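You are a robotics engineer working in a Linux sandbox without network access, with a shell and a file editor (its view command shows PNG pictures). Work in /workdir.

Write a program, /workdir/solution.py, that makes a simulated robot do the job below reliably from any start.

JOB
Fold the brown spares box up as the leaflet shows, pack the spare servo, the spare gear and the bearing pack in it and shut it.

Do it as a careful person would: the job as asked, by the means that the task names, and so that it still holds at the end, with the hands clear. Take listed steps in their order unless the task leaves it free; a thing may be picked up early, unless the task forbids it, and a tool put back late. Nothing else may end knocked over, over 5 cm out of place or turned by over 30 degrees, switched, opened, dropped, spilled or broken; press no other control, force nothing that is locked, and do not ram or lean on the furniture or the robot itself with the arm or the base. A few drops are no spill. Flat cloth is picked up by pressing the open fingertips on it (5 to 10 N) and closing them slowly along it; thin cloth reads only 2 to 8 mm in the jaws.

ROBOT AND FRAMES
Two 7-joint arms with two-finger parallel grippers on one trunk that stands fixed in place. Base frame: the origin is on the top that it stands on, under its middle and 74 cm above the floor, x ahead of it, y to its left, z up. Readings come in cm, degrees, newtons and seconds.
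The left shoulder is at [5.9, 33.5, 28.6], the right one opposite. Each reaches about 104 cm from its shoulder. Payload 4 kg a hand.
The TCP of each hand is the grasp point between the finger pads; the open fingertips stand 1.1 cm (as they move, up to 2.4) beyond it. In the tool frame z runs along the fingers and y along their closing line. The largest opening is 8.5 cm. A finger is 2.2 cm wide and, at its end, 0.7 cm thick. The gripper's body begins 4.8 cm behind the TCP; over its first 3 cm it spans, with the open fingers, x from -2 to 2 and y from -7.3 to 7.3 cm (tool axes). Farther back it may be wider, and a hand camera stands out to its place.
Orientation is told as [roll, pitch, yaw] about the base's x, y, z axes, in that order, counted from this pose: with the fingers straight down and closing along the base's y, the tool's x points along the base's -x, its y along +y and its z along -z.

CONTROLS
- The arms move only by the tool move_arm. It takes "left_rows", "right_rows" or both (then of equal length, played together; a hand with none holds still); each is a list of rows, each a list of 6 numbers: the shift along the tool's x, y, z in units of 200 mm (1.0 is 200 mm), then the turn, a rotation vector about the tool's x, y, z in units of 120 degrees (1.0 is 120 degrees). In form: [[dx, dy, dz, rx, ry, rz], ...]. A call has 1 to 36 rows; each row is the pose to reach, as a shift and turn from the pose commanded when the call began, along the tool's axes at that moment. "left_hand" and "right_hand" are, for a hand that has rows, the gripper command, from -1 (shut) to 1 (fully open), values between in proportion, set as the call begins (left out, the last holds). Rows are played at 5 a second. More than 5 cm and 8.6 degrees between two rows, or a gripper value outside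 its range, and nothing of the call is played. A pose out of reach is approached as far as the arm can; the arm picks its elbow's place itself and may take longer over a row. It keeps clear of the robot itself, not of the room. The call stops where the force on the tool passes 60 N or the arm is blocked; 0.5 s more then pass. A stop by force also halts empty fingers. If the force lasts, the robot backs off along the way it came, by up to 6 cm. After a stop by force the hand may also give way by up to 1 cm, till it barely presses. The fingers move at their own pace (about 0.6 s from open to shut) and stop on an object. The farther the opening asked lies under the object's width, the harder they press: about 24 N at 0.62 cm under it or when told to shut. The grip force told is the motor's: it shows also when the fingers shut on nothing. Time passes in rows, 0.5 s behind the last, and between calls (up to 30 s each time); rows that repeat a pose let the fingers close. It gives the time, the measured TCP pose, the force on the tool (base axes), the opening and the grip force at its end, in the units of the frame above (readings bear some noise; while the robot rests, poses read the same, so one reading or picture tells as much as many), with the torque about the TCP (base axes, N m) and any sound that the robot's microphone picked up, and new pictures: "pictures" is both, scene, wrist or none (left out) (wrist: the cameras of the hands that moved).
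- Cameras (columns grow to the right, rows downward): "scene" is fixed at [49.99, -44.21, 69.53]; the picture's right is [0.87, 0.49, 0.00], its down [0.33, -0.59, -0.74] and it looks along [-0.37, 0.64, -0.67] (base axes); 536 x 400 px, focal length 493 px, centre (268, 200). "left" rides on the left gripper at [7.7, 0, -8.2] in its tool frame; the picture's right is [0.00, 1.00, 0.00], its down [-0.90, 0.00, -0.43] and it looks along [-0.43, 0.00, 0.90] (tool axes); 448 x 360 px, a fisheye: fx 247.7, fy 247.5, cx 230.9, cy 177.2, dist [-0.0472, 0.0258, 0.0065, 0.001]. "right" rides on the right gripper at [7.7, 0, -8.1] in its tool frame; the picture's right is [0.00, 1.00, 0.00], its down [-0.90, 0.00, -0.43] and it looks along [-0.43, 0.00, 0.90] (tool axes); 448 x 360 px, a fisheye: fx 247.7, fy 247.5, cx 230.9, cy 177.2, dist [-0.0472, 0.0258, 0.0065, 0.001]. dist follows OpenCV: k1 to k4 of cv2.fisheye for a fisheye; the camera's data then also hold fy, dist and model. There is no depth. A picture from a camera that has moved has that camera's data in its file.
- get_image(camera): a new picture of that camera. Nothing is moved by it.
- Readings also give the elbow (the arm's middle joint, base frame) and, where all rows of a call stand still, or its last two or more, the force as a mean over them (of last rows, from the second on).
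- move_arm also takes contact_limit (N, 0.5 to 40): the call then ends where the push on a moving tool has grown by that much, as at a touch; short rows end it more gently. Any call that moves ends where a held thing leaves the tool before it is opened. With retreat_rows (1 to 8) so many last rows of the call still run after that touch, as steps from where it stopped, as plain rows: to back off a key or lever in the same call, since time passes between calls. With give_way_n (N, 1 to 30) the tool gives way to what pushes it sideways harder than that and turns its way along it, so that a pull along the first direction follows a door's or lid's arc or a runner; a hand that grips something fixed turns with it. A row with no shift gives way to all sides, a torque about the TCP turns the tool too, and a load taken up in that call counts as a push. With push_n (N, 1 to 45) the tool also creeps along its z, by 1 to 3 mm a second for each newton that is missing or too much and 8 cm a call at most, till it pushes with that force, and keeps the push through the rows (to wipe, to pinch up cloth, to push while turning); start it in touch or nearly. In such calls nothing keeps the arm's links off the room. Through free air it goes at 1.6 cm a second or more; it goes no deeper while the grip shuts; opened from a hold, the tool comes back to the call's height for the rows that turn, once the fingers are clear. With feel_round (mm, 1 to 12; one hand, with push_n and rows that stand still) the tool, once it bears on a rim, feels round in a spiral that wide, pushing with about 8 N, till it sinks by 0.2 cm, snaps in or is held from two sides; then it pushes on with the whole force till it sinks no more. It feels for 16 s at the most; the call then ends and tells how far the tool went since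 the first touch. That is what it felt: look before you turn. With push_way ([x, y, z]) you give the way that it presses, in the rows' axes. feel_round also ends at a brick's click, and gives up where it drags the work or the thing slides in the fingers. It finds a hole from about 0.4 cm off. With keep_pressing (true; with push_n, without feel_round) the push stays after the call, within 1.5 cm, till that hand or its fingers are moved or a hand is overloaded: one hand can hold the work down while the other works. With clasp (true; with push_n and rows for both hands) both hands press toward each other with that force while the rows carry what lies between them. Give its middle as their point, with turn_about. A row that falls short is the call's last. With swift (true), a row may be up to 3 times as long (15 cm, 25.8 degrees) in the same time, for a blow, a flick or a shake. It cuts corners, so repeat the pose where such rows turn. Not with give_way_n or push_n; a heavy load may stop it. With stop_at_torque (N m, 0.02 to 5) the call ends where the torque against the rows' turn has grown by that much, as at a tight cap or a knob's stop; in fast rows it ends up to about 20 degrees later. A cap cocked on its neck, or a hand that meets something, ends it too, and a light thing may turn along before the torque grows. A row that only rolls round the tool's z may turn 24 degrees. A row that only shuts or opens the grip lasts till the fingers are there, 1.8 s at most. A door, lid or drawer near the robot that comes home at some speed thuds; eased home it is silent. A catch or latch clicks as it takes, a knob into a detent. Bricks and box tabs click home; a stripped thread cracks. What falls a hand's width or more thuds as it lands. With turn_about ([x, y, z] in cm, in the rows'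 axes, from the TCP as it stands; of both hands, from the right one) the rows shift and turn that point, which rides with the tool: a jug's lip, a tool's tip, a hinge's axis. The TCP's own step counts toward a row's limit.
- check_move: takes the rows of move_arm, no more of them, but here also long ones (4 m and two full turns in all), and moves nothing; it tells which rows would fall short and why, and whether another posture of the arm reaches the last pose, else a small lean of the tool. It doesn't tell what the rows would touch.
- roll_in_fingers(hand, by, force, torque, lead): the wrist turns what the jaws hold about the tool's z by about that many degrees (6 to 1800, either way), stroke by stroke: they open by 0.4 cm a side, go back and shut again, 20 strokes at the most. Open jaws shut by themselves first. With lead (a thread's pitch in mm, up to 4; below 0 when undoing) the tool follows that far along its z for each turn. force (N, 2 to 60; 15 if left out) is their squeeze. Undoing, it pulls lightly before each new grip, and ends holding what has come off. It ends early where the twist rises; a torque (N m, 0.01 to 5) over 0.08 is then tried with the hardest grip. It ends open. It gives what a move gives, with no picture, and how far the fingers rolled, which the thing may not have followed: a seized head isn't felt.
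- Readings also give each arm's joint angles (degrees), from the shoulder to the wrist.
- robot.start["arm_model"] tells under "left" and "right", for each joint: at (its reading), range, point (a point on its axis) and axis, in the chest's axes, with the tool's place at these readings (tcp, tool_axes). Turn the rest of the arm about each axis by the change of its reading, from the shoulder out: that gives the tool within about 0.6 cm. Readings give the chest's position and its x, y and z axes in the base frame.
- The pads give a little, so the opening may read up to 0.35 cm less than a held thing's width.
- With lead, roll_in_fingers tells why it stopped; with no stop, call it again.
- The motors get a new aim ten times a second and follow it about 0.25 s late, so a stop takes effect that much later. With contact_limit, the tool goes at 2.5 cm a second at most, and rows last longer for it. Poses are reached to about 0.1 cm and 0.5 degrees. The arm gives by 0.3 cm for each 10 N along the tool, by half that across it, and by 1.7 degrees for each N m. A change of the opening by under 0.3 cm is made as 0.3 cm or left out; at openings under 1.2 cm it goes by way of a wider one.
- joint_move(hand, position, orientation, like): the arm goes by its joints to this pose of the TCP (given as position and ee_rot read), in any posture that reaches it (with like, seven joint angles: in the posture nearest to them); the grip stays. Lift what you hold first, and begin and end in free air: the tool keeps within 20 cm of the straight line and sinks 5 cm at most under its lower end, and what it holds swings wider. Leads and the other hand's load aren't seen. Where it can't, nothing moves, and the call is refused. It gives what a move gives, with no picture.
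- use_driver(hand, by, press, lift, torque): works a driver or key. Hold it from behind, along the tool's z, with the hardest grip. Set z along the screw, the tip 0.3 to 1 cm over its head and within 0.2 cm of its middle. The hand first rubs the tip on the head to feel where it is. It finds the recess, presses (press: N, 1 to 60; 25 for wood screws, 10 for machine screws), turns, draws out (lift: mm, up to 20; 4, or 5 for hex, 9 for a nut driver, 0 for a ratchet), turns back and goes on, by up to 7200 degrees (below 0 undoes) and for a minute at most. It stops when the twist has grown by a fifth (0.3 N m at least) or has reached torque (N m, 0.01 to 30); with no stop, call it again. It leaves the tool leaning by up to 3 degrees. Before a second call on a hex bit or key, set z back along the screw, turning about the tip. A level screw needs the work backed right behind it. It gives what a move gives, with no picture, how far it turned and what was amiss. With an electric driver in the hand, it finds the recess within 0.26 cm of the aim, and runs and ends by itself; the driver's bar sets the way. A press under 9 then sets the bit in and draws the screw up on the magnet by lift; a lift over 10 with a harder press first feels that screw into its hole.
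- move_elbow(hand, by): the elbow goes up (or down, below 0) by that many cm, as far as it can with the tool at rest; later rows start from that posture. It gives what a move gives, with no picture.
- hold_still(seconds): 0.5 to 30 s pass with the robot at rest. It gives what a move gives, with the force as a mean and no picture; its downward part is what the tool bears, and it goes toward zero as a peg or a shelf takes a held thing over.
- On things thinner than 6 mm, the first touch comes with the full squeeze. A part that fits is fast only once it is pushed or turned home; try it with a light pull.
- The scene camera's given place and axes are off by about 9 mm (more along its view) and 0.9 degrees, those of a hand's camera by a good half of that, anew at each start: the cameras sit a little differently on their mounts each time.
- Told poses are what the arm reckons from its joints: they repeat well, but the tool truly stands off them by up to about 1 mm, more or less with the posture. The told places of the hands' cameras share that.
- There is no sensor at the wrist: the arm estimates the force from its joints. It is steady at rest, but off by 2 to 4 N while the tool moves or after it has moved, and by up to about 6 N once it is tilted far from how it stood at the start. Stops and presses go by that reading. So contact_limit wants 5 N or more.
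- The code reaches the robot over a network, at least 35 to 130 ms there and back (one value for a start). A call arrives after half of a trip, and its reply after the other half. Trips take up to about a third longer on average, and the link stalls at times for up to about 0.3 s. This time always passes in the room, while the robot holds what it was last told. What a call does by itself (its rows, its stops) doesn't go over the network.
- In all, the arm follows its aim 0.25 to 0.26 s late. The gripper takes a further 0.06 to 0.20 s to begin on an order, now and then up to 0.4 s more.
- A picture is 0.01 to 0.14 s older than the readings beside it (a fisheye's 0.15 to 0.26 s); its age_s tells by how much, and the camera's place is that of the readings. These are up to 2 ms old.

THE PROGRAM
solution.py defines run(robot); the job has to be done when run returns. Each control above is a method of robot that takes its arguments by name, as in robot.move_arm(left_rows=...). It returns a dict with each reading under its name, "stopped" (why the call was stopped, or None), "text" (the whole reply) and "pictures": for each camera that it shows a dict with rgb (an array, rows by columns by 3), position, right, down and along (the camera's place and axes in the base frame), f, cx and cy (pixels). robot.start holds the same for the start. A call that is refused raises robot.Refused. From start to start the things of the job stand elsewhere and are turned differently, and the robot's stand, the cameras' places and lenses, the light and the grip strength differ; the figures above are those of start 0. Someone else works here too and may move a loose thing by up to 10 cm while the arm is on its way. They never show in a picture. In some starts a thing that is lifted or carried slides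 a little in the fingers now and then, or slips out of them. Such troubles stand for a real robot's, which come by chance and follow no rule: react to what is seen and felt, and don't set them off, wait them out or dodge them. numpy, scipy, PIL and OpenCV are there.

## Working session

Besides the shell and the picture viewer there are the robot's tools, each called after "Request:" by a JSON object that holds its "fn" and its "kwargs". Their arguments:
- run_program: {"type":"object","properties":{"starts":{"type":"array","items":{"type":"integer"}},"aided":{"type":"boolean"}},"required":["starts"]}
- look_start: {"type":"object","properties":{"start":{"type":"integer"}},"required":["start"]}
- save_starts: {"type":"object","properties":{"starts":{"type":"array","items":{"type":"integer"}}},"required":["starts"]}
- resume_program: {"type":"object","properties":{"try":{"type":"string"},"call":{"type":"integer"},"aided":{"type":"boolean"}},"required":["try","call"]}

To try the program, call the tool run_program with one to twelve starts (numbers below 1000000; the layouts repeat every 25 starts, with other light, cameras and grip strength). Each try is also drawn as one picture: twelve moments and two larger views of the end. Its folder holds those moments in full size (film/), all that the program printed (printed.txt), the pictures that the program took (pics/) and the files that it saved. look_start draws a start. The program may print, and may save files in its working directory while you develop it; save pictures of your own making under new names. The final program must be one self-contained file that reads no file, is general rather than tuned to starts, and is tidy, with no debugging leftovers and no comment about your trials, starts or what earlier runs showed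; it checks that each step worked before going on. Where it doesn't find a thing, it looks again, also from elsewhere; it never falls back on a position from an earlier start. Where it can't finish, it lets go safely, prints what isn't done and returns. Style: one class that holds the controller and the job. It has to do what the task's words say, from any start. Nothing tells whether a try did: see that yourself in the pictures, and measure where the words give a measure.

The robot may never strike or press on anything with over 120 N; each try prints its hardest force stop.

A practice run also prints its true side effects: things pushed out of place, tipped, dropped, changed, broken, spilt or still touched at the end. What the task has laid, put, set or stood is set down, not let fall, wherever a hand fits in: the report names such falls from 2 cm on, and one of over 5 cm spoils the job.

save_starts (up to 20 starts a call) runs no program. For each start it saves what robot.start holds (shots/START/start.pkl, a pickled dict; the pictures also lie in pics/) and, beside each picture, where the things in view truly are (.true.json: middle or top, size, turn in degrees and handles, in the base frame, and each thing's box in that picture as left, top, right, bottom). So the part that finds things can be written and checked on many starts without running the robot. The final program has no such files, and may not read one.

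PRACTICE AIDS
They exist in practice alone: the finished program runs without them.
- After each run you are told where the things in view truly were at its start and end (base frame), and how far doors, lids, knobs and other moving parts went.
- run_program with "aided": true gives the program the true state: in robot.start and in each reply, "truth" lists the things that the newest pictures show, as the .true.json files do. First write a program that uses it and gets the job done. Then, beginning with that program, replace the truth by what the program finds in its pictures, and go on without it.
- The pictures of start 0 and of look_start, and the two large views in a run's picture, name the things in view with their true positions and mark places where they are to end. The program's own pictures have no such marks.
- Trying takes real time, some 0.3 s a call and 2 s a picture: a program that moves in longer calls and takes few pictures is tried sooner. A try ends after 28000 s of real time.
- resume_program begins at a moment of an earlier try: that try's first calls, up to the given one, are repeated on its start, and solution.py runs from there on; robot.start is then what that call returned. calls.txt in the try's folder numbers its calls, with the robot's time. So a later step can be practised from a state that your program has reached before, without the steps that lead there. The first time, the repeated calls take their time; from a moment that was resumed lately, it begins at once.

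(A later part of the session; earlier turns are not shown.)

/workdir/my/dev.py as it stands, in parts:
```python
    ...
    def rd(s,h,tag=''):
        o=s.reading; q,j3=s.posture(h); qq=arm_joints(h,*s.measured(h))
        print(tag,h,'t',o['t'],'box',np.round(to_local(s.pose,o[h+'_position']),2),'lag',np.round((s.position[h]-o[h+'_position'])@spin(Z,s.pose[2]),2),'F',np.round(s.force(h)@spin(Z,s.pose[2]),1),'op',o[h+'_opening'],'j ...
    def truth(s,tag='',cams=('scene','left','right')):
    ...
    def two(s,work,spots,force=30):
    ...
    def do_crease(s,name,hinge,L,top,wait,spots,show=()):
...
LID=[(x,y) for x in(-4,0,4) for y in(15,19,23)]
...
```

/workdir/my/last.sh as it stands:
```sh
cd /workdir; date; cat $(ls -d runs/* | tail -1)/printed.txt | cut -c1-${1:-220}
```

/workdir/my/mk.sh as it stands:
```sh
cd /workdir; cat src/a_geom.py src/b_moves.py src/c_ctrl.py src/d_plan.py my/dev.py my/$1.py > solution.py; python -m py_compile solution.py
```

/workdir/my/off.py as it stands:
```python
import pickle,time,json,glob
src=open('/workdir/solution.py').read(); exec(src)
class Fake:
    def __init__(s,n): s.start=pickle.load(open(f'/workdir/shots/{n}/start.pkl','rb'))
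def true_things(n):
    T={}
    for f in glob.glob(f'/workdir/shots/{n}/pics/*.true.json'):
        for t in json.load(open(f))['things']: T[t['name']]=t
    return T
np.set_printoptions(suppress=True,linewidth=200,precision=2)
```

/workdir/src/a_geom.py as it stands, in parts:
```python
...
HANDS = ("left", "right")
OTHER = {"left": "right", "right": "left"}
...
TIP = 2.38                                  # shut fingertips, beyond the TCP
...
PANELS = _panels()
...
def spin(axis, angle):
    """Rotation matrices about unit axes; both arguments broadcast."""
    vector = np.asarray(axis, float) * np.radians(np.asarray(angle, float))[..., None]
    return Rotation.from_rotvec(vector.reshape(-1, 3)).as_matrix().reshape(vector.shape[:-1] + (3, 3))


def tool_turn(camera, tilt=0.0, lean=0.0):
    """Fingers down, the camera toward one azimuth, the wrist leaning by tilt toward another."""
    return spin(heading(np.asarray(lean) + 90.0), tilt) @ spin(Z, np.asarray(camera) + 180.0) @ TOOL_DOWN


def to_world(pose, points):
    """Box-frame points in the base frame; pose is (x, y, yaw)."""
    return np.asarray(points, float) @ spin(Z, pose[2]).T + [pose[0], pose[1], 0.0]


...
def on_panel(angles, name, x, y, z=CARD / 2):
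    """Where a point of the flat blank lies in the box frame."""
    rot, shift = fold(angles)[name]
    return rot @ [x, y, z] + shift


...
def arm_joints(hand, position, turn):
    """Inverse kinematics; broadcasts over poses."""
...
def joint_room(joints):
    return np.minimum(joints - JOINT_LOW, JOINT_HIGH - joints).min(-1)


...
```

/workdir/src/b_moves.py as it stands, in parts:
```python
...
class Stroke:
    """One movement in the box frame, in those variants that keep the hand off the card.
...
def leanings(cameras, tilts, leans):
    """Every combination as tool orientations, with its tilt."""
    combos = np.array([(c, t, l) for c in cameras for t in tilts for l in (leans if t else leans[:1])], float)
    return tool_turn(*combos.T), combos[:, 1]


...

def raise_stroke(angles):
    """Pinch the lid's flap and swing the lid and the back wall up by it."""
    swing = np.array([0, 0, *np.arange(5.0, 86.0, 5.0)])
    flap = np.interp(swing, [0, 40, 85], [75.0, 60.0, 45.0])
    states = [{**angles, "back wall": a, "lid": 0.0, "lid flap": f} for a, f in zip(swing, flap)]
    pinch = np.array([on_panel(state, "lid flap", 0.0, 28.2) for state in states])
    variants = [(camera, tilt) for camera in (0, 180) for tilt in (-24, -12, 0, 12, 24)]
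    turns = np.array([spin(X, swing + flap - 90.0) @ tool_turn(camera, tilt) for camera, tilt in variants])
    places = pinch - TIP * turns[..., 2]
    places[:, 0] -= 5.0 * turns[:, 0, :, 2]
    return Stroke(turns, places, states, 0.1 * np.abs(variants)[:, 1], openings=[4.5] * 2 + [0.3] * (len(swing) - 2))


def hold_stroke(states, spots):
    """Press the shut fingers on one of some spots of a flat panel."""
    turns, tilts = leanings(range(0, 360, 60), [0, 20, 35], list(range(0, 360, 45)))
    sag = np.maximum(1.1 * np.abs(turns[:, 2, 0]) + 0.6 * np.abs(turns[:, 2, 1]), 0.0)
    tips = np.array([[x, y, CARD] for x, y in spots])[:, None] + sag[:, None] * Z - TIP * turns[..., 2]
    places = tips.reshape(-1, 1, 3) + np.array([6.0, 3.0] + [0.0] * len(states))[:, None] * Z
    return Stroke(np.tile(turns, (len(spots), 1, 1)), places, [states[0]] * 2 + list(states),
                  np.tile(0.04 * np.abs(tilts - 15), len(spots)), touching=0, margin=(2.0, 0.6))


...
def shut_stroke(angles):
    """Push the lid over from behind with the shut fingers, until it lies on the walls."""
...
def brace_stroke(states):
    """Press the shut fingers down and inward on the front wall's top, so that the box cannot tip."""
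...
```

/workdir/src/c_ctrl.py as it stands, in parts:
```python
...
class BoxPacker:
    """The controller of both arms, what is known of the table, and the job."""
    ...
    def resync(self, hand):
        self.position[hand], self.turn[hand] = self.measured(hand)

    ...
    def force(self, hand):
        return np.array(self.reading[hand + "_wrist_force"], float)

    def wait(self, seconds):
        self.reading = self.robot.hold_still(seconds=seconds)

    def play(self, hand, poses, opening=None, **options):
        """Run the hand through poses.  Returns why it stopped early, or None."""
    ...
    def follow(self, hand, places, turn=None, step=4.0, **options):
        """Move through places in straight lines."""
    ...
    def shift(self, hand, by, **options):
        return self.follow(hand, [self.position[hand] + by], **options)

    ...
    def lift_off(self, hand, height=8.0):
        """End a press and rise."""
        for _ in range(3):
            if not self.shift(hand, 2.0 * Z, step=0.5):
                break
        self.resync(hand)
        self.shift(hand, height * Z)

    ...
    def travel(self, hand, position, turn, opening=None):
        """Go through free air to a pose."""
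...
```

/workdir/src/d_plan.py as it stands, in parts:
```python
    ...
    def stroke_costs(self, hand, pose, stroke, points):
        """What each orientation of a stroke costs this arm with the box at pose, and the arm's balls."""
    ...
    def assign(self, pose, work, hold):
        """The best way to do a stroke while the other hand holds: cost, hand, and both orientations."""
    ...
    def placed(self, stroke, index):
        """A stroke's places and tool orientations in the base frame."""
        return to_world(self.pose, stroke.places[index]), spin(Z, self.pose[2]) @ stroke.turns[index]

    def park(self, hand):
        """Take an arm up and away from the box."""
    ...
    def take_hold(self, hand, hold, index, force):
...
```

```bash
cd /workdir; cat > my/t1.py <<'EOF'
exec(open('my/off.py').read())
b=BoxPacker(Fake(22)); T=true_things(22); b.leaflet=np.array([-10.3,-31.3,91.]); b.pose=np.array([30.8,-14.9,-4])
b.angles={k:90 for k in PANELS if k not in('floor','back wall','lid','lid flap')}; b.angles['lid flap']=50
w=raise_stroke(b.angles); print(len(w.cost),w.cost)
for h in HANDS:
    print(h,b.stroke_costs(h,b.pose,w,w.samples)[:2])
    pl=to_world(b.pose,w.places[:,w.samples]); tu=spin(Z,b.pose[2])@w.turns[:,w.samples]
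    print(joint_room(arm_joints(h,pl,tu)))
hold=hold_stroke(w.states[1::4]+w.states[-1:],[(x,y) for x in(-3,0,3) for y in(-2,0,2)]); print(len(hold.cost))
print(b.assign(b.pose,w,hold))
EOF
python my/t1.py
```

```text
10 [2.4 1.2 0.  1.2 2.4 2.4 1.2 0.  1.2 2.4]
left (array([], dtype=int64), array([], dtype=float64))
[[-42.76 -45.2    0.92  19.55  41.52  17.27]
 [ -2.73 -21.95   8.47  27.7   40.06   9.25]
 [ 10.4    6.44  19.8   36.38  32.39  -0.  ]
 [ 23.79  20.95  30.13  45.35  23.49 -10.27]
 [ 37.45  33.15  40.69  34.38  14.08 -21.72]
 [-42.76 -45.2    0.92  19.55  41.52  17.27]
 [ -2.73 -21.95   8.47  27.7   40.06   9.25]
 [  1.63   6.44  15.75  36.38  32.39  -0.  ]
 [ -6.13  -0.13   5.39  26.17  23.49 -10.27]
 [ -8.92  -5.92   0.6   19.8   14.08 -21.72]]
right (array([2, 3, 4]), array([1.82, 2.14, 3.2 ]))
[[ 49.34  48.43  35.91  22.68   6.74 -12.78]
 [ 45.57  51.58  37.98  23.97   9.38  -1.51]
 [ 38.5   45.93  44.94  33.08  24.42   8.2 ]
 [ 28.85  36.97  49.02  45.54  33.    18.38]
 [ 17.17  26.39  37.46  45.18  42.33  28.75]
 [ 49.34  48.43  35.91  22.68   6.74 -12.78]
 [ 45.57  51.58  37.98  23.97   9.38  -1.51]
 [ 38.5   45.93  44.94  33.08   7.38   8.2 ]
 [ 28.85  36.97  37.55  22.85  -1.82  11.33]
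 [ 17.17  26.39  30.34  15.47  -5.81   7.77]]
186
(inf, None, None, None)
```

```bash
cd /workdir; python - <<'EOF'
s=open('src/b_moves.py').read()
old=s[s.index('def raise_stroke'):s.index('def hold_stroke')]
new='''def raise_stroke(angles):
    """Push on the lid's creased flap with the shut fingers: friction swings the back wall up."""
    swing = np.array([0, 0, 0, *np.arange(4.0, 101.0, 4.0)])
    lid = np.interp(swing, [0, 12, 40], [0.0, 6.0, 11.0])
    flap = np.interp(swing, [0, 8, 40], [88.0, 85.0, 68.0])
    states = [{**angles, "back wall": s - l, "lid": l, "lid flap": f} for s, l, f in zip(swing, lid, flap)]
    tips = np.array([on_panel(state, "lid flap", 0.0, 29.0, 0.0) for state in states]) + 1.1 * Y
    tips[:2] += [[0.0, 4.0, 5.0], [0.0, 4.0, 0.0]]
    states[:2] = [angles, angles]
    turns, tilts = leanings([90, -90], [0, 12, 24], [0, 180])
    places = tips + (0.6 * np.sin(np.radians(tilts))[:, None] * Z - TIP * turns[..., 2])[:, None]
    return Stroke(turns, places, states, 0.1 * tilts)


'''
s=s.replace(old,new); open('src/b_moves.py','w').write(s)
EOF
cat > my/e33.py <<'EOF'
def run(robot):
    b=BoxPacker(robot); b.angles={k:90 for k in PANELS if k not in('floor','back wall','lid','lid flap')}; b.truth()
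    h,P,u=b.do_crease('lid flap',(0,26.79),3.91,100,0,LID)
    b.follow(h,P[:9:-1]); b.shift(h,1.5*u); b.shift(h,5*Z); b.lift_off(OTHER[h]); b.truth('released')
    h,P,R=b.two(raise_stroke(b.angles),[(x,y) for x in(-3,0,3) for y in(-2,0,2)],35)
    b.travel(h,P[0],R[0],opening=0); b.follow(h,P[1:3],step=1); b.rd(h,'at'); b.truth(cams=('scene',h))
    for j in range(3,28,5):
        b.follow(h,P[j:j+5]); b.rd(h,j); b.truth(cams=('scene',h))
    b.wait(15); b.follow(h,P[-1:12:-1]); b.shift(h,3*u+3*Z); b.lift_off(OTHER[h]); b.truth('released')
    b.park('right'); b.park('left'); b.truth()
EOF
sh my/mk.sh e33
```

```text
(no output)
```

Request:
{"fn": "resume_program", "kwargs": {"try": "runs/047_start22", "call": 423, "aided": true}}

```text
start 22: the program ran to its end; ended at 845 s after 66 calls; force stops 0; side effects: none; picture: runs/048_start22/film.png
truly, at the start (base frame, cm): brown spares box middle [25.5, -21.3, 0.2], turned 12.0 degrees; spare servo middle [25.2, -60.3, 1.0], turned 97.0 degrees; brown spares box inside top [25.4, -21.1, 0.3], turned 12.0 degrees; spare gear middle [26.5, -52.2, 1.0], turned 30.0 degrees; bearing pack middle [26.1, 18.0, 1.1], turned -119.0 degrees; brown spares box inner wall middle [28.7, -36.5, 0.2], turned to 0.0 degrees (shut 90.0, open 0.0); brown spares box right front ear middle [39.4, -28.8, 0.2], turned to -0.0 degrees (shut 90.0, open 0.0); brown spares box wall top middle [28.1, -33.8, 0.2], turned to -0.0 degrees (shut 90.0, open 0.0); brown spares box front wall middle [27.5, -31.1, 0.2], turned to -0.0 degrees (shut 90.0, open 0.0); brown spares box right back ear middle [35.2, -9.0, 0.2], turned to 0.0 degrees (shut 90.0, open 0.0); brown spares box right lid wing middle [32.1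, 0.5, 0.2], turned to 0.0 degrees (shut 90.0, open 0.0); brown spares box right side middle [37.3, -18.8, 0.2], turned to 0.0 degrees (shut 90.0, open 0.0); brown spares box left front ear middle [15.8, -33.8, 0.2], turned to -0.0 degrees (shut 90.0, open 0.0); brown spares box back wall middle [23.4, -11.4, 0.2], turned to -0.0 degrees (shut 90.0, open 0.0); brown spares box lid middle [21.4, -2.1, 0.2], turned to 0.0 degrees (shut 90.0, open 0.0)
truly, at the end (base frame, cm): brown spares box middle [30.8, -15.0, 0.2], turned -4.0 degrees; spare servo middle [25.2, -60.3, 1.0], turned 97.0 degrees; brown spares box inside top [30.8, -14.8, 0.3], turned -4.0 degrees; spare gear middle [26.5, -52.2, 1.0], turned 30.0 degrees; bearing pack middle [25.2, 27.9, 1.1], turned -83.0 degrees; brown spares box lid flap middle [32.3, 5.6, 16.0], turned to 44.3 degrees (shut 90.0, open 0.0); brown spares box right lid wing middle [41.0, -0.8, 10.1], turned to 92.2 degrees (shut 90.0, open 0.0); brown spares box lid middle [32.0, 1.1, 8.6], turned to 9.8 degrees (shut 90.0, open 0.0); brown spares box left lid wing middle [22.8, 0.5, 10.1], turned to 92.3 degrees (shut 90.0, open 0.0); brown spares box wall top middle [30.3, -22.3, 4.9], turned to 92.2 degrees (shut 90.0, open 0.0)
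truly, parts that move: brown spares box inner wall turns from 90 (shut) to 0 (open) degrees: 0 at the start, 0 to 86.9 on the way, 86.9 at the end; brown spares box right front ear turns from 90 (shut) to 0 (open) degrees: -0 at the start, -0 to 89.6 on the way, 89.6 at the end; brown spares box wall top turns from 90 (shut) to 0 (open) degrees: -0 at the start, -0 to 92.7 on the way, 92.2 at the end; brown spares box front wall turns from 90 (shut) to 0 (open) degrees: -0 at the start, -0 to 89.4 on the way, 89.4 at the end; brown spares box right back ear turns from 90 (shut) to 0 (open) degrees: 0 at the start, 0 to 93.2 on the way, 93 at the end; brown spares box right lid wing turns from 90 (shut) to 0 (open) degrees: 0 at the start, 0 to 154 on the way, 92.2 at the end; brown spares box right side turns from 90 (shut) to 0 (open) degrees: 0 at the start, 0 to 89.9 on the way, 89.5 at the end; brown spares box left front ear turns from 90 (shut) to 0 (open) degrees: -0 at the start, -0 to 89.6 on the way, 89.6 at the end
 TRUE [ 30.8 -14.9  -4. ] 0 {'inner wall': 86.8, 'left back ear': 94.3, 'left lid wing': 92.3, 'right back ear': 93.1, 'right lid wing': 92.2, 'wall top': 92.4}
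plan 5.0 right [ 0.  1. -0.] [-0.21  0.   -0.98] [ 0.5 27.5  5.5] hold [-1.4 15.   2.9] [-0.82  0.   -0.57] [ 0.57 -0.   -0.82]
hold left t 757.4 box [-1.28 14.95  2.77] lag [0. 0. 0.] F [-5.5  5.5 33.6] op 0.0 j3 -15.7 dq 12
edge right t 770.0 box [ 0.5  31.8   2.36] lag [0. 0. 0.] F [-1.   0.1 -1.3] op 0.0 j3 -29.7 dq 29
corr [ 0.    0.   -0.07]
100 right t 774.8 box [ 0.51 28.01  6.35] lag [-0.01 -0.48 -0.93] F [-0.   4.4 13.6] op 0.0 j3 -31.2 dq 28
 TRUE [ 30.8 -15.1  -4. ] 0 {'lid flap': 85.2}
released TRUE [ 30.8 -15.   -4. ] 0 {'lid flap': 34.3}
plan 4.9 left [-0. -1.  0.] [ 0.  0. -1.] [ 0.   4.2 22.1] hold [-2.  -1.   2.9] [ 0.38 -0.74 -0.55] [-0.41  0.41 -0.82]
hold right t 795.1 box [-2.   -0.98  2.78] lag [0. 0. 0.] F [ 0.3 -3.9 36.5] op 0.0 j3 -9.3 dq 7
at left t 801.7 box [-0.15 28.3   4.61] lag [ 0.15 -0.18  0.12] F [-1.7  4.5 -0.2] op 0.0 j3 -16.5 dq 21
 TRUE [ 30.8 -15.   -4. ] 0 {'lid flap': 86.9}
3 left t 803.4 box [-0.14 26.9  10.61] lag [ 0.14 -0.17  0.07] F [-1.6  4.2 -0.4] op 0.0 j3 -22.7 dq 18
 TRUE [ 30.8 -15.   -4. ] 0 {'back wall': 10.1, 'lid': 11.2, 'lid flap': 72.1}
8 left t 805.1 box [-0.04 23.41 16.27] lag [ 0.04 -0.02 -0.05] F [-1.9  3.  -0.5] op 0.0 j3 -25.9 dq 20
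 TRUE [ 30.8 -15.   -4. ] 0 {'back wall': 24.8, 'lid': 17.8, 'lid flap': 58.9}
13 left t 806.7 box [-0.04 17.77 20.43] lag [ 0.04  0.06 -0.03] F [-1.   3.9  1.5] op 0.0 j3 -27.1 dq 20
 TRUE [ 30.8 -15.   -4. ] 0 {'back wall': 41.6, 'lid': 22.2, 'lid flap': 56.7}
18 left t 808.4 box [-0.04 11.09 22.47] lag [ 0.04  0.08 -0.04] F [-2.   1.3  0.7] op 0.0 j3 -27.1 dq 19
 TRUE [ 30.8 -15.   -4. ] 0 {'back wall': 60.5, 'lid': 23.2}
23 left t 810.1 box [-0.13  4.24 22.06] lag [ 0.13 -0.02 -0.  ] F [-2.2  0.4  1.7] op 0.0 j3 -26.2 dq 16
 TRUE [ 30.8 -15.   -4. ] 0 {'back wall': 80.3}
released TRUE [ 30.8 -15.   -4. ] 0 {'back wall': 39.4, 'lid': 9.8, 'lid flap': 44.3}
 TRUE [ 30.8 -15.   -4. ] 0 {}
```

```bash
cd /workdir; sh my/last.sh; tail -5 $(ls -d runs/* | tail -1)/calls.txt
```

```text
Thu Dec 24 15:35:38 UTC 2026
 TRUE [ 30.8 -14.9  -4. ] 0 {'inner wall': 86.8, 'left back ear': 94.3, 'left lid wing': 92.3, 'right back ear': 93.1, 'right lid wing': 92.2, 'wall top': 92.4}
plan 5.0 right [ 0.  1. -0.] [-0.21  0.   -0.98] [ 0.5 27.5  5.5] hold [-1.4 15.   2.9] [-0.82  0.   -0.57] [ 0.57 -0.   -0.82]
hold left t 757.4 box [-1.28 14.95  2.77] lag [0. 0. 0.] F [-5.5  5.5 33.6] op 0.0 j3 -15.7 dq 12
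edge right t 770.0 box [ 0.5  31.8   2.36] lag [0. 0. 0.] F [-1.   0.1 -1.3] op 0.0 j3 -29.7 dq 29
corr [ 0.    0.   -0.07]
100 right t 774.8 box [ 0.51 28.01  6.35] lag [-0.01 -0.48 -0.93] F [-0.   4.4 13.6] op 0.0 j3 -31.2 dq 28
 TRUE [ 30.8 -15.1  -4. ] 0 {'lid flap': 85.2}
released TRUE [ 30.8 -15.   -4. ] 0 {'lid flap': 34.3}
plan 4.9 left [-0. -1.  0.] [ 0.  0. -1.] [ 0.   4.2 22.1] hold [-2.  -1.   2.9] [ 0.38 -0.74 -0.55] [-0.41  0.41 -0.82]
hold right t 795.1 box [-2.   -0.98  2.78] lag [0. 0. 0.] F [ 0.3 -3.9 36.5] op 0.0 j3 -9.3 dq 7
at left t 801.7 box [-0.15 28.3   4.61] lag [ 0.15 -0.18  0.12] F [-1.7  4.5 -0.2] op 0.0 j3 -16.5 dq 21
 TRUE [ 30.8 -15.   -4. ] 0 {'lid flap': 86.9}
3 left t 803.4 box [-0.14 26.9  10.61] lag [ 0.14 -0.17  0.07] F [-1.6  4.2 -0.4] op 0.0 j3 -22.7 dq 18
 TRUE [ 30.8 -15.   -4. ] 0 {'back wall': 10.1, 'lid': 11.2, 'lid flap': 72.1}
8 left t 805.1 box [-0.04 23.41 16.27] lag [ 0.04 -0.02 -0.05] F [-1.9  3.  -0.5] op 0.0 j3 -25.9 dq 20
 TRUE [ 30.8 -15.   -4. ] 0 {'back wall': 24.8, 'lid': 17.8, 'lid flap': 58.9}
13 left t 806.7 box [-0.04 17.77 20.43] lag [ 0.04  0.06 -0.03] F [-1.   3.9  1.5] op 0.0 j3 -27.1 dq 20
 TRUE [ 30.8 -15.   -4. ] 0 {'back wall': 41.6, 'lid': 22.2, 'lid flap': 56.7}
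18 left t 808.4 box [-0.04 11.09 22.47] lag [ 0.04  0.08 -0.04] F [-2.   1.3  0.7] op 0.0 j3 -27.1 dq 19
 TRUE [ 30.8 -15.   -4. ] 0 {'back wall': 60.5, 'lid': 23.2}
23 left t 810.1 box [-0.13  4.24 22.06] lag [ 0.13 -0.02 -0.  ] F [-2.2  0.4  1.7] op 0.0 j3 -26.2 dq 16
 TRUE [ 30.8 -15.   -4. ] 0 {'back wall': 80.3}
released TRUE [ 30.8 -15.   -4. ] 0 {'back wall': 39.4, 'lid': 9.8, 'lid flap': 44.3}
 TRUE [ 30.8 -15.   -4. ] 0 {}
485 843.7 s move_arm
486 844.5 s move_arm
487 844.5 s get_image
488 844.6 s get_image
489 844.6 s get_image
```

```bash
cd /workdir; cat > my/e34.py <<'EOF'
def run(robot):
    b=BoxPacker(robot); b.angles={k:90 for k in PANELS if k not in('floor','back wall','lid','lid flap')}; b.truth(); b.angles.update({'back wall':39.4,'lid':9.8})
    work=shut_stroke(b.angles)
    n=int(np.argmax([s['lid']>=60 for s in work.states]))+1; print(n,work.states[n-1])
    work.states=work.states[:n]; work.places=work.places[:,:n]; work.turns=work.turns[:,:n]; work.openings=work.openings[:n]; work.samples=np.unique([0,*np.linspace(1,n-1,5).astype(int)])
    hold=brace_stroke(work.states[1::5]+work.states[-1:])
    print(len(hold.cost))
    c,h,i,k=b.assign(b.pose,work,hold); print(c,h,np.round(work.turns[i,0],2),np.round(work.places[i,-1],1),np.round(hold.turns[k,0],2),np.round(hold.places[k,-1],1))
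    o=OTHER[h]; u=spin(Z,b.pose[2])
    b.take_hold(o,hold,k,35); b.rd(o,'hold'); b.truth()
    P,R=b.placed(work,i); b.travel(h,P[0],R[0],opening=0); T=list(zip(P,R)); b.follow(h,[P[1]])
    b.play(h,T[2:]); b.rd(h); b.truth()
    b.shift(h,u@[0,2.6,-1.5]); b.truth()
    b.shift(o,u@[0,-1,1.5],step=0.5); b.resync(o); b.shift(o,u@[0,-4,2]); b.truth('unbraced'); b.wait(5); b.truth('later')
    def tip(l,f,r=2.2): return on_panel({'back wall':90,'lid':l,'lid flap':f},'lid flap',0,26.79+r,0)
    Rt=u@tool_turn(-90,20,-90); off=-Rt[:,0]*-1.1-TIP*Rt[:,2]; print(Rt[:,0]@u)
    W=lambda l,f:to_world(b.pose,tip(l,f))+off
    b.shift(o,u@[0,-2,8]); b.follow(o,[W(60,44)+u@[0,-3,3]],Rt); b.follow(o,[W(60,44),W(62,55),W(64,64)],step=0.5); b.rd(o); b.truth('on flap')
    b.shift(h,u@[0,2,3]); b.truth('L off')
    Rb=u@tool_turn(90); b.follow(h,[to_world(b.pose,[0,11,12+TIP])],Rb); b.follow(h,[to_world(b.pose,[0,10,2.5+TIP]),to_world(b.pose,[0,8.9,2.5+TIP])]); b.rd(h); b.truth('backstop')
EOF
sh my/mk.sh e34
```

```text
(no output)
```

Request:
{"fn": "resume_program", "kwargs": {"try": "runs/048_start22", "call": 486, "aided": true}}

```text
start 22: the program ran to its end; ended at 888 s after 46 calls; force stops 0; side effects: spares box back is still touched; spares box flap is still touched; picture: runs/049_start22/film.png
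truly, at the start (base frame, cm): brown spares box middle [25.5, -21.3, 0.2], turned 12.0 degrees; spare servo middle [25.2, -60.3, 1.0], turned 97.0 degrees; brown spares box inside top [25.4, -21.1, 0.3], turned 12.0 degrees; spare gear middle [26.5, -52.2, 1.0], turned 30.0 degrees; bearing pack middle [26.1, 18.0, 1.1], turned -119.0 degrees; brown spares box inner wall middle [28.7, -36.5, 0.2], turned to 0.0 degrees (shut 90.0, open 0.0); brown spares box right front ear middle [39.4, -28.8, 0.2], turned to -0.0 degrees (shut 90.0, open 0.0); brown spares box wall top middle [28.1, -33.8, 0.2], turned to -0.0 degrees (shut 90.0, open 0.0); brown spares box front wall middle [27.5, -31.1, 0.2], turned to -0.0 degrees (shut 90.0, open 0.0); brown spares box right back ear middle [35.2, -9.0, 0.2], turned to 0.0 degrees (shut 90.0, open 0.0); brown spares box right lid wing middle [32.1, 0.5, 0.2], turned to 0.0 degrees (shut 90.0, open 0.0); brown spares box right side middle [37.3, -18.8, 0.2], turned to 0.0 degrees (shut 90.0, open 0.0); brown spares box left front ear middle [15.8, -33.8, 0.2], turned to -0.0 degrees (shut 90.0, open 0.0); brown spares box back wall middle [23.4, -11.4, 0.2], turned to -0.0 degrees (shut 90.0, open 0.0); brown spares box lid middle [21.4, -2.1, 0.2], turned to 0.0 degrees (shut 90.0, open 0.0)
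truly, at the end (base frame, cm): brown spares box middle [30.9, -14.5, 0.2], turned -4.0 degrees; spare servo middle [25.2, -60.3, 1.0], turned 97.0 degrees; brown spares box inside top [30.9, -14.3, 0.3], turned -4.0 degrees; spare gear middle [26.5, -52.2, 1.0], turned 30.0 degrees; bearing pack middle [25.2, 27.9, 1.1], turned -83.0 degrees; brown spares box back wall middle [31.4, -6.9, 2.6], turned to 90.6 degrees (shut 90.0, open 0.0); brown spares box lid flap middle [30.4, -21.8, 10.0], turned to 47.3 degrees (shut 90.0, open 0.0); brown spares box wall top middle [30.4, -21.8, 4.9], turned to 91.7 degrees (shut 90.0, open 0.0); brown spares box lid middle [31.0, -13.4, 7.9], turned to 65.5 degrees (shut 90.0, open 0.0); brown spares box front wall middle [30.4, -22.2, 2.6], turned to 89.4 degrees (shut 90.0, open 0.0); brown spares box right lid wing middle [40.0, -15.1, 6.3], turned to 92.1 degrees (shut 90.0, open 0.0); brown spares box right side middle [40.5, -15.2, 2.6], turned to 89.5 degrees (shut 90.0, open 0.0); brown spares box left side middle [21.2, -13.9, 2.6], turned to 89.5 degrees (shut 90.0, open 0.0); box leaflet middle [-10.3, -31.3, 13.3], turned 91.0 degrees
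truly, parts that move: brown spares box inner wall turns from 90 (shut) to 0 (open) degrees: 0 at the start, 0 to 87.2 on the way, 87.2 at the end; brown spares box right front ear turns from 90 (shut) to 0 (open) degrees: -0 at the start, -0 to -0 on the way, -0 at the end; brown spares box wall top turns from 90 (shut) to 0 (open) degrees: -0 at the start, -0 to 92.4 on the way, 91.7 at the end; brown spares box front wall turns from 90 (shut) to 0 (open) degrees: -0 at the start, -0 to 90.5 on the way, 89.4 at the end; brown spares box right back ear turns from 90 (shut) to 0 (open) degrees: 0 at the start, 0 to 93.1 on the way, 93 at the end; brown spares box right lid wing turns from 90 (shut) to 0 (open) degrees: 0 at the start, 0 to 92.2 on the way, 92.1 at the end; brown spares box right side turns from 90 (shut) to 0 (open) degrees: 0 at the start, 0 to 89.6 on the way, 89.5 at the end; brown spares box left front ear turns from 90 (shut) to 0 (open) degrees: -0 at the start, -0 to -0 on the way, -0 at the end
 TRUE [ 30.8 -15.   -4. ] 0 {'left lid wing': 92.3, 'lid': 9.8, 'lid flap': 44.3, 'right lid wing': 92.2, 'wall top': 92.2}
26 {'front wall': 90, 'wall top': 92.2, 'inner wall': 90, 'right side': 90, 'right front ear': 90, 'right back ear': 90, 'right lid wing': 92.2, 'left side': 90, 'left front ear': 90, 'left back ear': 90, 'left lid wing': 92.3, 'lid flap': 44.3, 'lid': np.float64(62.93793103448277), 'back wall': np.float64(90.0)}
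10
10.793963994870506 left [[-0.   -1.   -0.  ]
 [-0.97  0.   -0.26]
 [ 0.26 -0.   -0.97]] [ 0.  -0.8 12.6] [[-0.   -1.    0.  ]
 [-0.88  0.    0.47]
 [-0.47  0.   -0.88]] [ 5.  -9.   7.2]
hold right t 853.9 box [ 5.08 -8.8   6.97] lag [0. 0. 0.] F [ -2.9 -10.5  35.2] op 0.0 j3 -7.1 dq 6
 TRUE [ 30.8 -14.9  -4. ] 0 {'inner wall': 87.1, 'left back ear': 94.2, 'right back ear': 93.0}
 left t 865.2 box [ 0.14 -0.83 12.71] lag [-0.14 -0.   -0.06] F [-2.   1.8  2.1] op 0.0 j3 -20.0 dq 20
 TRUE [ 30.8 -14.9  -4. ] 0 {'back wall': 90.6, 'lid': 60.7}
 TRUE [ 30.8 -14.8  -4. ] 0 {}
unbraced TRUE [ 30.8 -14.8  -4. ] 0 {'front wall': 89.4}
later TRUE [ 30.8 -14.9  -4. ] 0 {}
[-2.30334423e-16 -9.39692621e-01 -3.42020143e-01]
 right t 880.3 box [-0.03 -8.89 11.88] lag [ 0.03 -0.   -0.01] F [ 0.4 -1.3  1.8] op 0.0 j3 -3.2 dq 3
on flap TRUE [ 30.9 -14.5  -4. ] 0 {'lid': 65.6, 'lid flap': 47.2}
L off TRUE [ 30.9 -14.5  -4. ] 0 {}
 left t 888.1 box [0.06 8.9  4.89] lag [-0.06  0.   -0.01] F [-1.9  1.2  0.7] op 0.0 j3 -62.7 dq 310
backstop TRUE [ 30.9 -14.5  -4. ] 0 {}
```

```bash
cd /workdir; sh my/last.sh; tail -5 $(ls -d runs/* | tail -1)/calls.txt
```

```text
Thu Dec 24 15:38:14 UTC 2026
 TRUE [ 30.8 -15.   -4. ] 0 {'left lid wing': 92.3, 'lid': 9.8, 'lid flap': 44.3, 'right lid wing': 92.2, 'wall top': 92.2}
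26 {'front wall': 90, 'wall top': 92.2, 'inner wall': 90, 'right side': 90, 'right front ear': 90, 'right back ear': 90, 'right lid wing': 92.2, 'left side': 90, 'left front ear': 90, 'left back ear': 90, 'left lid wing'
10
10.793963994870506 left [[-0.   -1.   -0.  ]
 [-0.97  0.   -0.26]
 [ 0.26 -0.   -0.97]] [ 0.  -0.8 12.6] [[-0.   -1.    0.  ]
 [-0.88  0.    0.47]
 [-0.47  0.   -0.88]] [ 5.  -9.   7.2]
hold right t 853.9 box [ 5.08 -8.8   6.97] lag [0. 0. 0.] F [ -2.9 -10.5  35.2] op 0.0 j3 -7.1 dq 6
 TRUE [ 30.8 -14.9  -4. ] 0 {'inner wall': 87.1, 'left back ear': 94.2, 'right back ear': 93.0}
 left t 865.2 box [ 0.14 -0.83 12.71] lag [-0.14 -0.   -0.06] F [-2.   1.8  2.1] op 0.0 j3 -20.0 dq 20
 TRUE [ 30.8 -14.9  -4. ] 0 {'back wall': 90.6, 'lid': 60.7}
 TRUE [ 30.8 -14.8  -4. ] 0 {}
unbraced TRUE [ 30.8 -14.8  -4. ] 0 {'front wall': 89.4}
later TRUE [ 30.8 -14.9  -4. ] 0 {}
[-2.30334423e-16 -9.39692621e-01 -3.42020143e-01]
 right t 880.3 box [-0.03 -8.89 11.88] lag [ 0.03 -0.   -0.01] F [ 0.4 -1.3  1.8] op 0.0 j3 -3.2 dq 3
on flap TRUE [ 30.9 -14.5  -4. ] 0 {'lid': 65.6, 'lid flap': 47.2}
L off TRUE [ 30.9 -14.5  -4. ] 0 {}
 left t 888.1 box [0.06 8.9  4.89] lag [-0.06  0.   -0.01] F [-1.9  1.2  0.7] op 0.0 j3 -62.7 dq 310
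backstop TRUE [ 30.9 -14.5  -4. ] 0 {}
528 886.7 s move_arm
529 888.1 s move_arm
530 888.1 s get_image
531 888.2 s get_image
532 888.2 s get_image
```

```bash
cd /workdir; cat > my/e35.py <<'EOF'
def run(robot):
    b=BoxPacker(robot); b.truth(); o,h='right','left'; u=spin(Z,b.pose[2])
    def tip(l,f,r=2.2): return on_panel({'back wall':90,'lid':l,'lid flap':f},'lid flap',0,26.79+r,0)
    Rt=u@tool_turn(-90,20,-90); off=-Rt[:,0]*-1.1-TIP*Rt[:,2]
    W=lambda l,f:to_world(b.pose,tip(l,f))+off
    for l,f in((64,70),(65,80),(66,90),(68,100),(69,108),(72,110),(75,110),(77,108)):
        b.follow(o,[W(l,f)],step=0.3); print(l,f); b.rd(o); b.truth(cams=('scene',o))
        if np.linalg.norm(b.force(o))>15: break
EOF
sh my/mk.sh e35
```

```text
(no output)
```

Request:
{"fn": "resume_program", "kwargs": {"try": "runs/049_start22", "call": 529, "aided": true}}

```text
start 22: the program ran to its end; ended at 897 s after 27 calls; force stops 0; side effects: spares box back is still touched; spares box flap is still touched; picture: runs/050_start22/film.png
truly, at the start (base frame, cm): brown spares box middle [25.5, -21.3, 0.2], turned 12.0 degrees; spare servo middle [25.2, -60.3, 1.0], turned 97.0 degrees; brown spares box inside top [25.4, -21.1, 0.3], turned 12.0 degrees; spare gear middle [26.5, -52.2, 1.0], turned 30.0 degrees; bearing pack middle [26.1, 18.0, 1.1], turned -119.0 degrees; brown spares box inner wall middle [28.7, -36.5, 0.2], turned to 0.0 degrees (shut 90.0, open 0.0); brown spares box right front ear middle [39.4, -28.8, 0.2], turned to -0.0 degrees (shut 90.0, open 0.0); brown spares box wall top middle [28.1, -33.8, 0.2], turned to -0.0 degrees (shut 90.0, open 0.0); brown spares box front wall middle [27.5, -31.1, 0.2], turned to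 -0.0 degrees (shut 90.0, open 0.0); brown spares box right back ear middle [35.2, -9.0, 0.2], turned to 0.0 degrees (shut 90.0, open 0.0); brown spares box right lid wing middle [32.1, 0.5, 0.2], turned to 0.0 degrees (shut 90.0, open 0.0); brown spares box right side middle [37.3, -18.8, 0.2], turned to 0.0 degrees (shut 90.0, open 0.0); brown spares box left front ear middle [15.8, -33.8, 0.2], turned to -0.0 degrees (shut 90.0, open 0.0); brown spares box back wall middle [23.4, -11.4, 0.2], turned to -0.0 degrees (shut 90.0, open 0.0); brown spares box lid middle [21.4, -2.1, 0.2], turned to 0.0 degrees (shut 90.0, open 0.0)
truly, at the end (base frame, cm): brown spares box middle [31.1, -14.4, 0.2], turned -3.0 degrees; spare servo middle [25.2, -60.3, 1.0], turned 97.0 degrees; spare gear middle [26.5, -52.2, 1.0], turned 30.0 degrees; bearing pack middle [25.2, 27.9, 1.1], turned -83.0 degrees; brown spares box back wall middle [31.5, -6.7, 2.6], turned to 89.6 degrees (shut 90.0, open 0.0); brown spares box lid flap middle [30.8, -20.7, 6.0], turned to 101.7 degrees (shut 90.0, open 0.0); brown spares box wall top middle [30.8, -21.7, 4.9], turned to 91.7 degrees (shut 90.0, open 0.0); brown spares box front wall middle [30.8, -22.0, 2.6], turned to 89.4 degrees (shut 90.0, open 0.0); brown spares box lid middle [31.2, -13.7, 6.4], turned to 78.4 degrees (shut 90.0, open 0.0); brown spares box left lid wing middle [22.0, -13.9, 4.7], turned to 92.2 degrees (shut 90.0, open 0.0); brown spares box right lid wing middle [40.3, -14.8, 4.7], turned to 92.1 degrees (shut 90.0, open 0.0); brown spares box right side middle [40.8, -14.8, 2.6], turned to 89.5 degrees (shut 90.0, open 0.0); brown spares box left side middle [21.5, -13.9, 2.6], turned to 89.5 degrees (shut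 90.0, open 0.0); box leaflet middle [-10.3, -31.3, 13.3], turned 91.0 degrees
truly, parts that move: brown spares box inner wall turns from 90 (shut) to 0 (open) degrees: 0 at the start, 0 to 87.4 on the way, 87.4 at the end; brown spares box right front ear turns from 90 (shut) to 0 (open) degrees: -0 at the start, -0 to -0 on the way, -0 at the end; brown spares box wall top turns from 90 (shut) to 0 (open) degrees: -0 at the start, -0 to 92.2 on the way, 91.7 at the end; brown spares box front wall turns from 90 (shut) to 0 (open) degrees: -0 at the start, -0 to 90.5 on the way, 89.4 at the end; brown spares box right back ear turns from 90 (shut) to 0 (open) degrees: 0 at the start, 0 to 93 on the way, 93 at the end; brown spares box right lid wing turns from 90 (shut) to 0 (open) degrees: 0 at the start, 0 to 92.2 on the way, 92.1 at the end; brown spares box right side turns from 90 (shut) to 0 (open) degrees: 0 at the start, 0 to 89.5 on the way, 89.5 at the end; brown spares box left front ear turns from 90 (shut) to 0 (open) degrees: -0 at the start, -0 to -0 on the way, -0 at the end
 TRUE [ 30.9 -14.5  -4. ] 0 {'back wall': 90.6, 'front wall': 89.4, 'inner wall': 87.4, 'left back ear': 94.2, 'left side': 89.5, 'lid': 65.5, 'lid flap': 47.3, 'right back ear': 93.0, 'right lid wing': 92.1, 'right side': 89.5, 'wall top': 91.7}
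64 70
 right t 889.2 box [-0.02 -8.85 11.64] lag [0.02 0.1  0.05] F [-0.6 -4.2  0.9] op 0.0 j3 -3.7 dq 3
 TRUE [ 30.9 -14.5  -4. ] 0 {'back wall': 89.4, 'lid flap': 60.4}
65 80
 right t 890.3 box [ 0.02 -8.7  11.15] lag [-0.02  0.14  0.02] F [ 0.3 -4.6  3.7] op 0.0 j3 -4.4 dq 4
 TRUE [ 31.  -14.5  -4. ] 0 {'lid': 67.2, 'lid flap': 69.9}
66 90
 right t 891.3 box [-0.09 -8.45 10.72] lag [ 0.09  0.14 -0.01] F [ 0.  -5.8  2.4] op 0.0 j3 -5.0 dq 4
 TRUE [ 31.  -14.4  -4. ] 0 {'lid': 68.6, 'lid flap': 79.4}
68 100
 right t 892.6 box [-1.000e-02 -8.220e+00  1.006e+01] lag [0.01 0.14 0.01] F [ 0.6 -7.5  2.8] op 0.0 j3 -6.1 dq 5
 TRUE [ 31.  -14.4  -3. ] 0 {'left lid wing': 92.2, 'lid': 70.7, 'lid flap': 92.2}
69 108
 right t 893.6 box [-0.11 -8.04  9.74] lag [0.08 0.21 0.03] F [-0.4 -6.5  2.9] op 0.0 j3 -6.7 dq 6
 TRUE [ 31.  -14.4  -3. ] 0 {'lid': 71.7, 'lid flap': 99.5}
72 110
 right t 894.9 box [-0.01 -8.05  9.08] lag [-0.02  0.16 -0.03] F [-1.5 -5.9  1.7] op 0.0 j3 -7.9 dq 7
 TRUE [ 31.1 -14.4  -3. ] 0 {'lid': 73.8, 'lid flap': 102.5}
75 110
 right t 896.2 box [-0.03 -8.11  8.31] lag [-0.01  0.13  0.02] F [ 0.5 -5.2  2.4] op 0.0 j3 -9.3 dq 8
 TRUE [ 31.1 -14.4  -3. ] 0 {'lid': 76.6, 'lid flap': 104.0}
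77 108
 right t 897.2 box [-0.04 -8.28  7.8 ] lag [0.   0.18 0.05] F [ 1.1 -4.7  0. ] op 0.0 j3 -10.6 dq 9
 TRUE [ 31.1 -14.4  -3. ] 0 {'lid': 78.4, 'lid flap': 101.7}
```

```bash
cd /workdir; tail -4 runs/050_start22/calls.txt; cat > my/e36.py <<'EOF'
def run(robot):
    b=BoxPacker(robot); b.truth(); o,h='right','left'; u=spin(Z,b.pose[2])
    for k in range(3):
        b.shift(o,u@[0,-0.5,0.05],step=0.1); b.rd(o); b.truth(cams=('scene',o))
    b.shift(o,u@[0,-1.5,1]); b.wait(5); b.truth('free')
    if b.angles['lid']<70: return
    Rt=b.turn[o]
    W=lambda y,z:to_world(b.pose,[0,y,z])-TIP*Rt[:,2]
    b.follow(o,[W(-9,11),W(-4,11),W(-4,8)])
    for z in(7,6.5,6,5.7,5.5,5.3):
        b.follow(o,[W(-4,z)],step=0.2); b.rd(o,z); b.truth(cams=('scene',o))
    b.wait(15); b.shift(o,3*Z,step=0.3); b.truth('top off'); b.shift(h,u@[0,2,0],step=0.3); b.truth('back off'); b.shift(h,12*Z); b.shift(o,10*Z); b.wait(30); b.truth('later')
EOF
sh my/mk.sh e36
```

```text
553 896.3 s get_image
554 897.2 s move_arm
555 897.3 s get_image
556 897.3 s get_image
```

Request:
{"fn": "resume_program", "kwargs": {"try": "runs/050_start22", "call": 554, "aided": true}}

```text
start 22: the program ran to its end; ended at 972 s after 51 calls; force stops 0; side effects: none; picture: runs/051_start22/film.png
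truly, at the start (base frame, cm): brown spares box middle [25.5, -21.3, 0.2], turned 12.0 degrees; spare servo middle [25.2, -60.3, 1.0], turned 97.0 degrees; brown spares box inside top [25.4, -21.1, 0.3], turned 12.0 degrees; spare gear middle [26.5, -52.2, 1.0], turned 30.0 degrees; bearing pack middle [26.1, 18.0, 1.1], turned -119.0 degrees; brown spares box inner wall middle [28.7, -36.5, 0.2], turned to 0.0 degrees (shut 90.0, open 0.0); brown spares box right front ear middle [39.4, -28.8, 0.2], turned to -0.0 degrees (shut 90.0, open 0.0); brown spares box wall top middle [28.1, -33.8, 0.2], turned to -0.0 degrees (shut 90.0, open 0.0); brown spares box front wall middle [27.5, -31.1, 0.2], turned to -0.0 degrees (shut 90.0, open 0.0); brown spares box right back ear middle [35.2, -9.0, 0.2], turned to 0.0 degrees (shut 90.0, open 0.0); brown spares box right lid wing middle [32.1, 0.5, 0.2], turned to 0.0 degrees (shut 90.0, open 0.0); brown spares box right side middle [37.3, -18.8, 0.2], turned to 0.0 degrees (shut 90.0, open 0.0); brown spares box left front ear middle [15.8, -33.8, 0.2], turned to -0.0 degrees (shut 90.0, open 0.0); brown spares box back wall middle [23.4, -11.4, 0.2], turned to -0.0 degrees (shut 90.0, open 0.0); brown spares box lid middle [21.4, -2.1, 0.2], turned to 0.0 degrees (shut 90.0, open 0.0)
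truly, at the end (base frame, cm): spare servo middle [25.2, -60.3, 1.0], turned 97.0 degrees; spare gear middle [26.5, -52.2, 1.0], turned 30.0 degrees; bearing pack middle [25.2, 27.9, 1.1], turned -83.0 degrees; brown spares box back wall middle [31.4, -7.3, 2.6], turned to 87.4 degrees (shut 90.0, open 0.0); brown spares box wall top middle [30.7, -22.4, 4.9], turned to 91.2 degrees (shut 90.0, open 0.0); brown spares box lid middle [31.1, -14.3, 4.9], turned to 93.2 degrees (shut 90.0, open 0.0); brown spares box lid flap middle [30.8, -21.5, 2.8], turned to 86.4 degrees (shut 90.0, open 0.0); brown spares box front wall middle [30.7, -22.7, 2.6], turned to 89.4 degrees (shut 90.0, open 0.0); brown spares box right side middle [40.7, -15.4, 2.6], turned to 89.4 degrees (shut 90.0, open 0.0); brown spares box left side middle [21.4, -14.6, 2.6], turned to 89.4 degrees (shut 90.0, open 0.0); box leaflet middle [-10.3, -31.3, 13.3], turned 91.0 degrees
truly, parts that move: brown spares box inner wall turns from 90 (shut) to 0 (open) degrees: 0 at the start, 0 to 87.9 on the way, 87.9 at the end; brown spares box right front ear turns from 90 (shut) to 0 (open) degrees: -0 at the start, -0 to -0 on the way, -0 at the end; brown spares box wall top turns from 90 (shut) to 0 (open) degrees: -0 at the start, -0 to 91.7 on the way, 91.2 at the end; brown spares box front wall turns from 90 (shut) to 0 (open) degrees: -0 at the start, -0 to 89.4 on the way, 89.4 at the end; brown spares box right back ear turns from 90 (shut) to 0 (open) degrees: 0 at the start, 0 to 0 on the way, 0 at the end; brown spares box right lid wing turns from 90 (shut) to 0 (open) degrees: 0 at the start, 0 to 92.1 on the way, 91.5 at the end; brown spares box right side turns from 90 (shut) to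 0 (open) degrees: 0 at the start, 0 to 89.5 on the way, 89.4 at the end; brown spares box left front ear turns from 90 (shut) to 0 (open) degrees: -0 at the start, -0 to -0 on the way, -0 at the end
 TRUE [ 31.1 -14.4  -3. ] 0 {'back wall': 89.6, 'front wall': 89.4, 'left lid wing': 92.2, 'left side': 89.5, 'lid': 78.4, 'lid flap': 101.7, 'right lid wing': 92.1, 'right side': 89.5, 'wall top': 91.7}
 right t 899.2 box [-0.01 -8.66  7.81] lag [-0.05 -0.11  0.04] F [ 0.6 -2.6 -0.7] op 0.0 j3 -10.3 dq 8
 TRUE [ 31.1 -14.6  -2. ] 0 {'lid flap': 95.5}
 right t 901.1 box [-0.21 -8.88  7.93] lag [-0.02 -0.19 -0.03] F [ 1.2 -0.4  0.1] op 0.0 j3 -9.7 dq 8
 TRUE [ 31.1 -14.9  -2. ] 0 {'back wall': 86.3, 'lid': 81.1, 'lid flap': 92.0}
 right t 902.9 box [-0.23 -9.09  7.95] lag [-0.01 -0.18 -0.  ] F [ 0.3 -0.4  0.8] op 0.0 j3 -9.2 dq 8
 TRUE [ 31.1 -14.9  -2. ] 0 {}
free TRUE [ 31.1 -14.9  -2. ] 0 {}
7 right t 912.6 box [-0.01 -4.61  9.29] lag [-0.02 -0.19 -0.05] F [-1.3 -1.2  0.7] op 0.0 j3 -10.3 dq 9
 TRUE [ 31.1 -15.   -2. ] 0 {'inner wall': 87.5, 'lid': 86.0, 'lid flap': 91.1}
6.5 right t 913.9 box [-0.05 -4.66  8.78] lag [ 0.02 -0.14 -0.04] F [1.3 0.  1. ] op 0.0 j3 -11.4 dq 9
 TRUE [ 31.1 -15.   -2. ] 0 {'lid': 88.1, 'lid flap': 90.2}
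6 right t 915.2 box [ 0.01 -4.61  8.3 ] lag [-0.04 -0.19 -0.06] F [ 1.2 -1.8  2.5] op 0.0 j3 -12.6 dq 10
 TRUE [ 31.1 -15.   -2. ] 0 {'lid': 90.0, 'lid flap': 89.0}
5.7 right t 916.3 box [ 0.01 -4.63  7.96] lag [-0.04 -0.17 -0.02] F [ 0.1 -0.7  0.7] op 0.0 j3 -13.6 dq 11
 TRUE [ 31.1 -15.   -2. ] 0 {'lid': 91.5, 'lid flap': 87.9}
5.5 right t 917.3 box [ 0.   -4.64  7.8 ] lag [-0.03 -0.16 -0.06] F [ 0.5 -0.8  0.8] op 0.0 j3 -14.0 dq 11
 TRUE [ 31.1 -15.   -2. ] 0 {}
5.3 right t 918.4 box [ 0.   -4.63  7.56] lag [-0.03 -0.17 -0.02] F [ 0.2 -1.   1.2] op 0.0 j3 -14.7 dq 12
 TRUE [ 31.1 -15.   -2. ] 0 {'lid': 93.1, 'lid flap': 86.5}
top off TRUE [ 31.1 -15.   -2. ] 0 {}
back off TRUE [ 31. -15.  -2.] 0 {}
later TRUE [ 31. -15.  -2.] 0 {}
```

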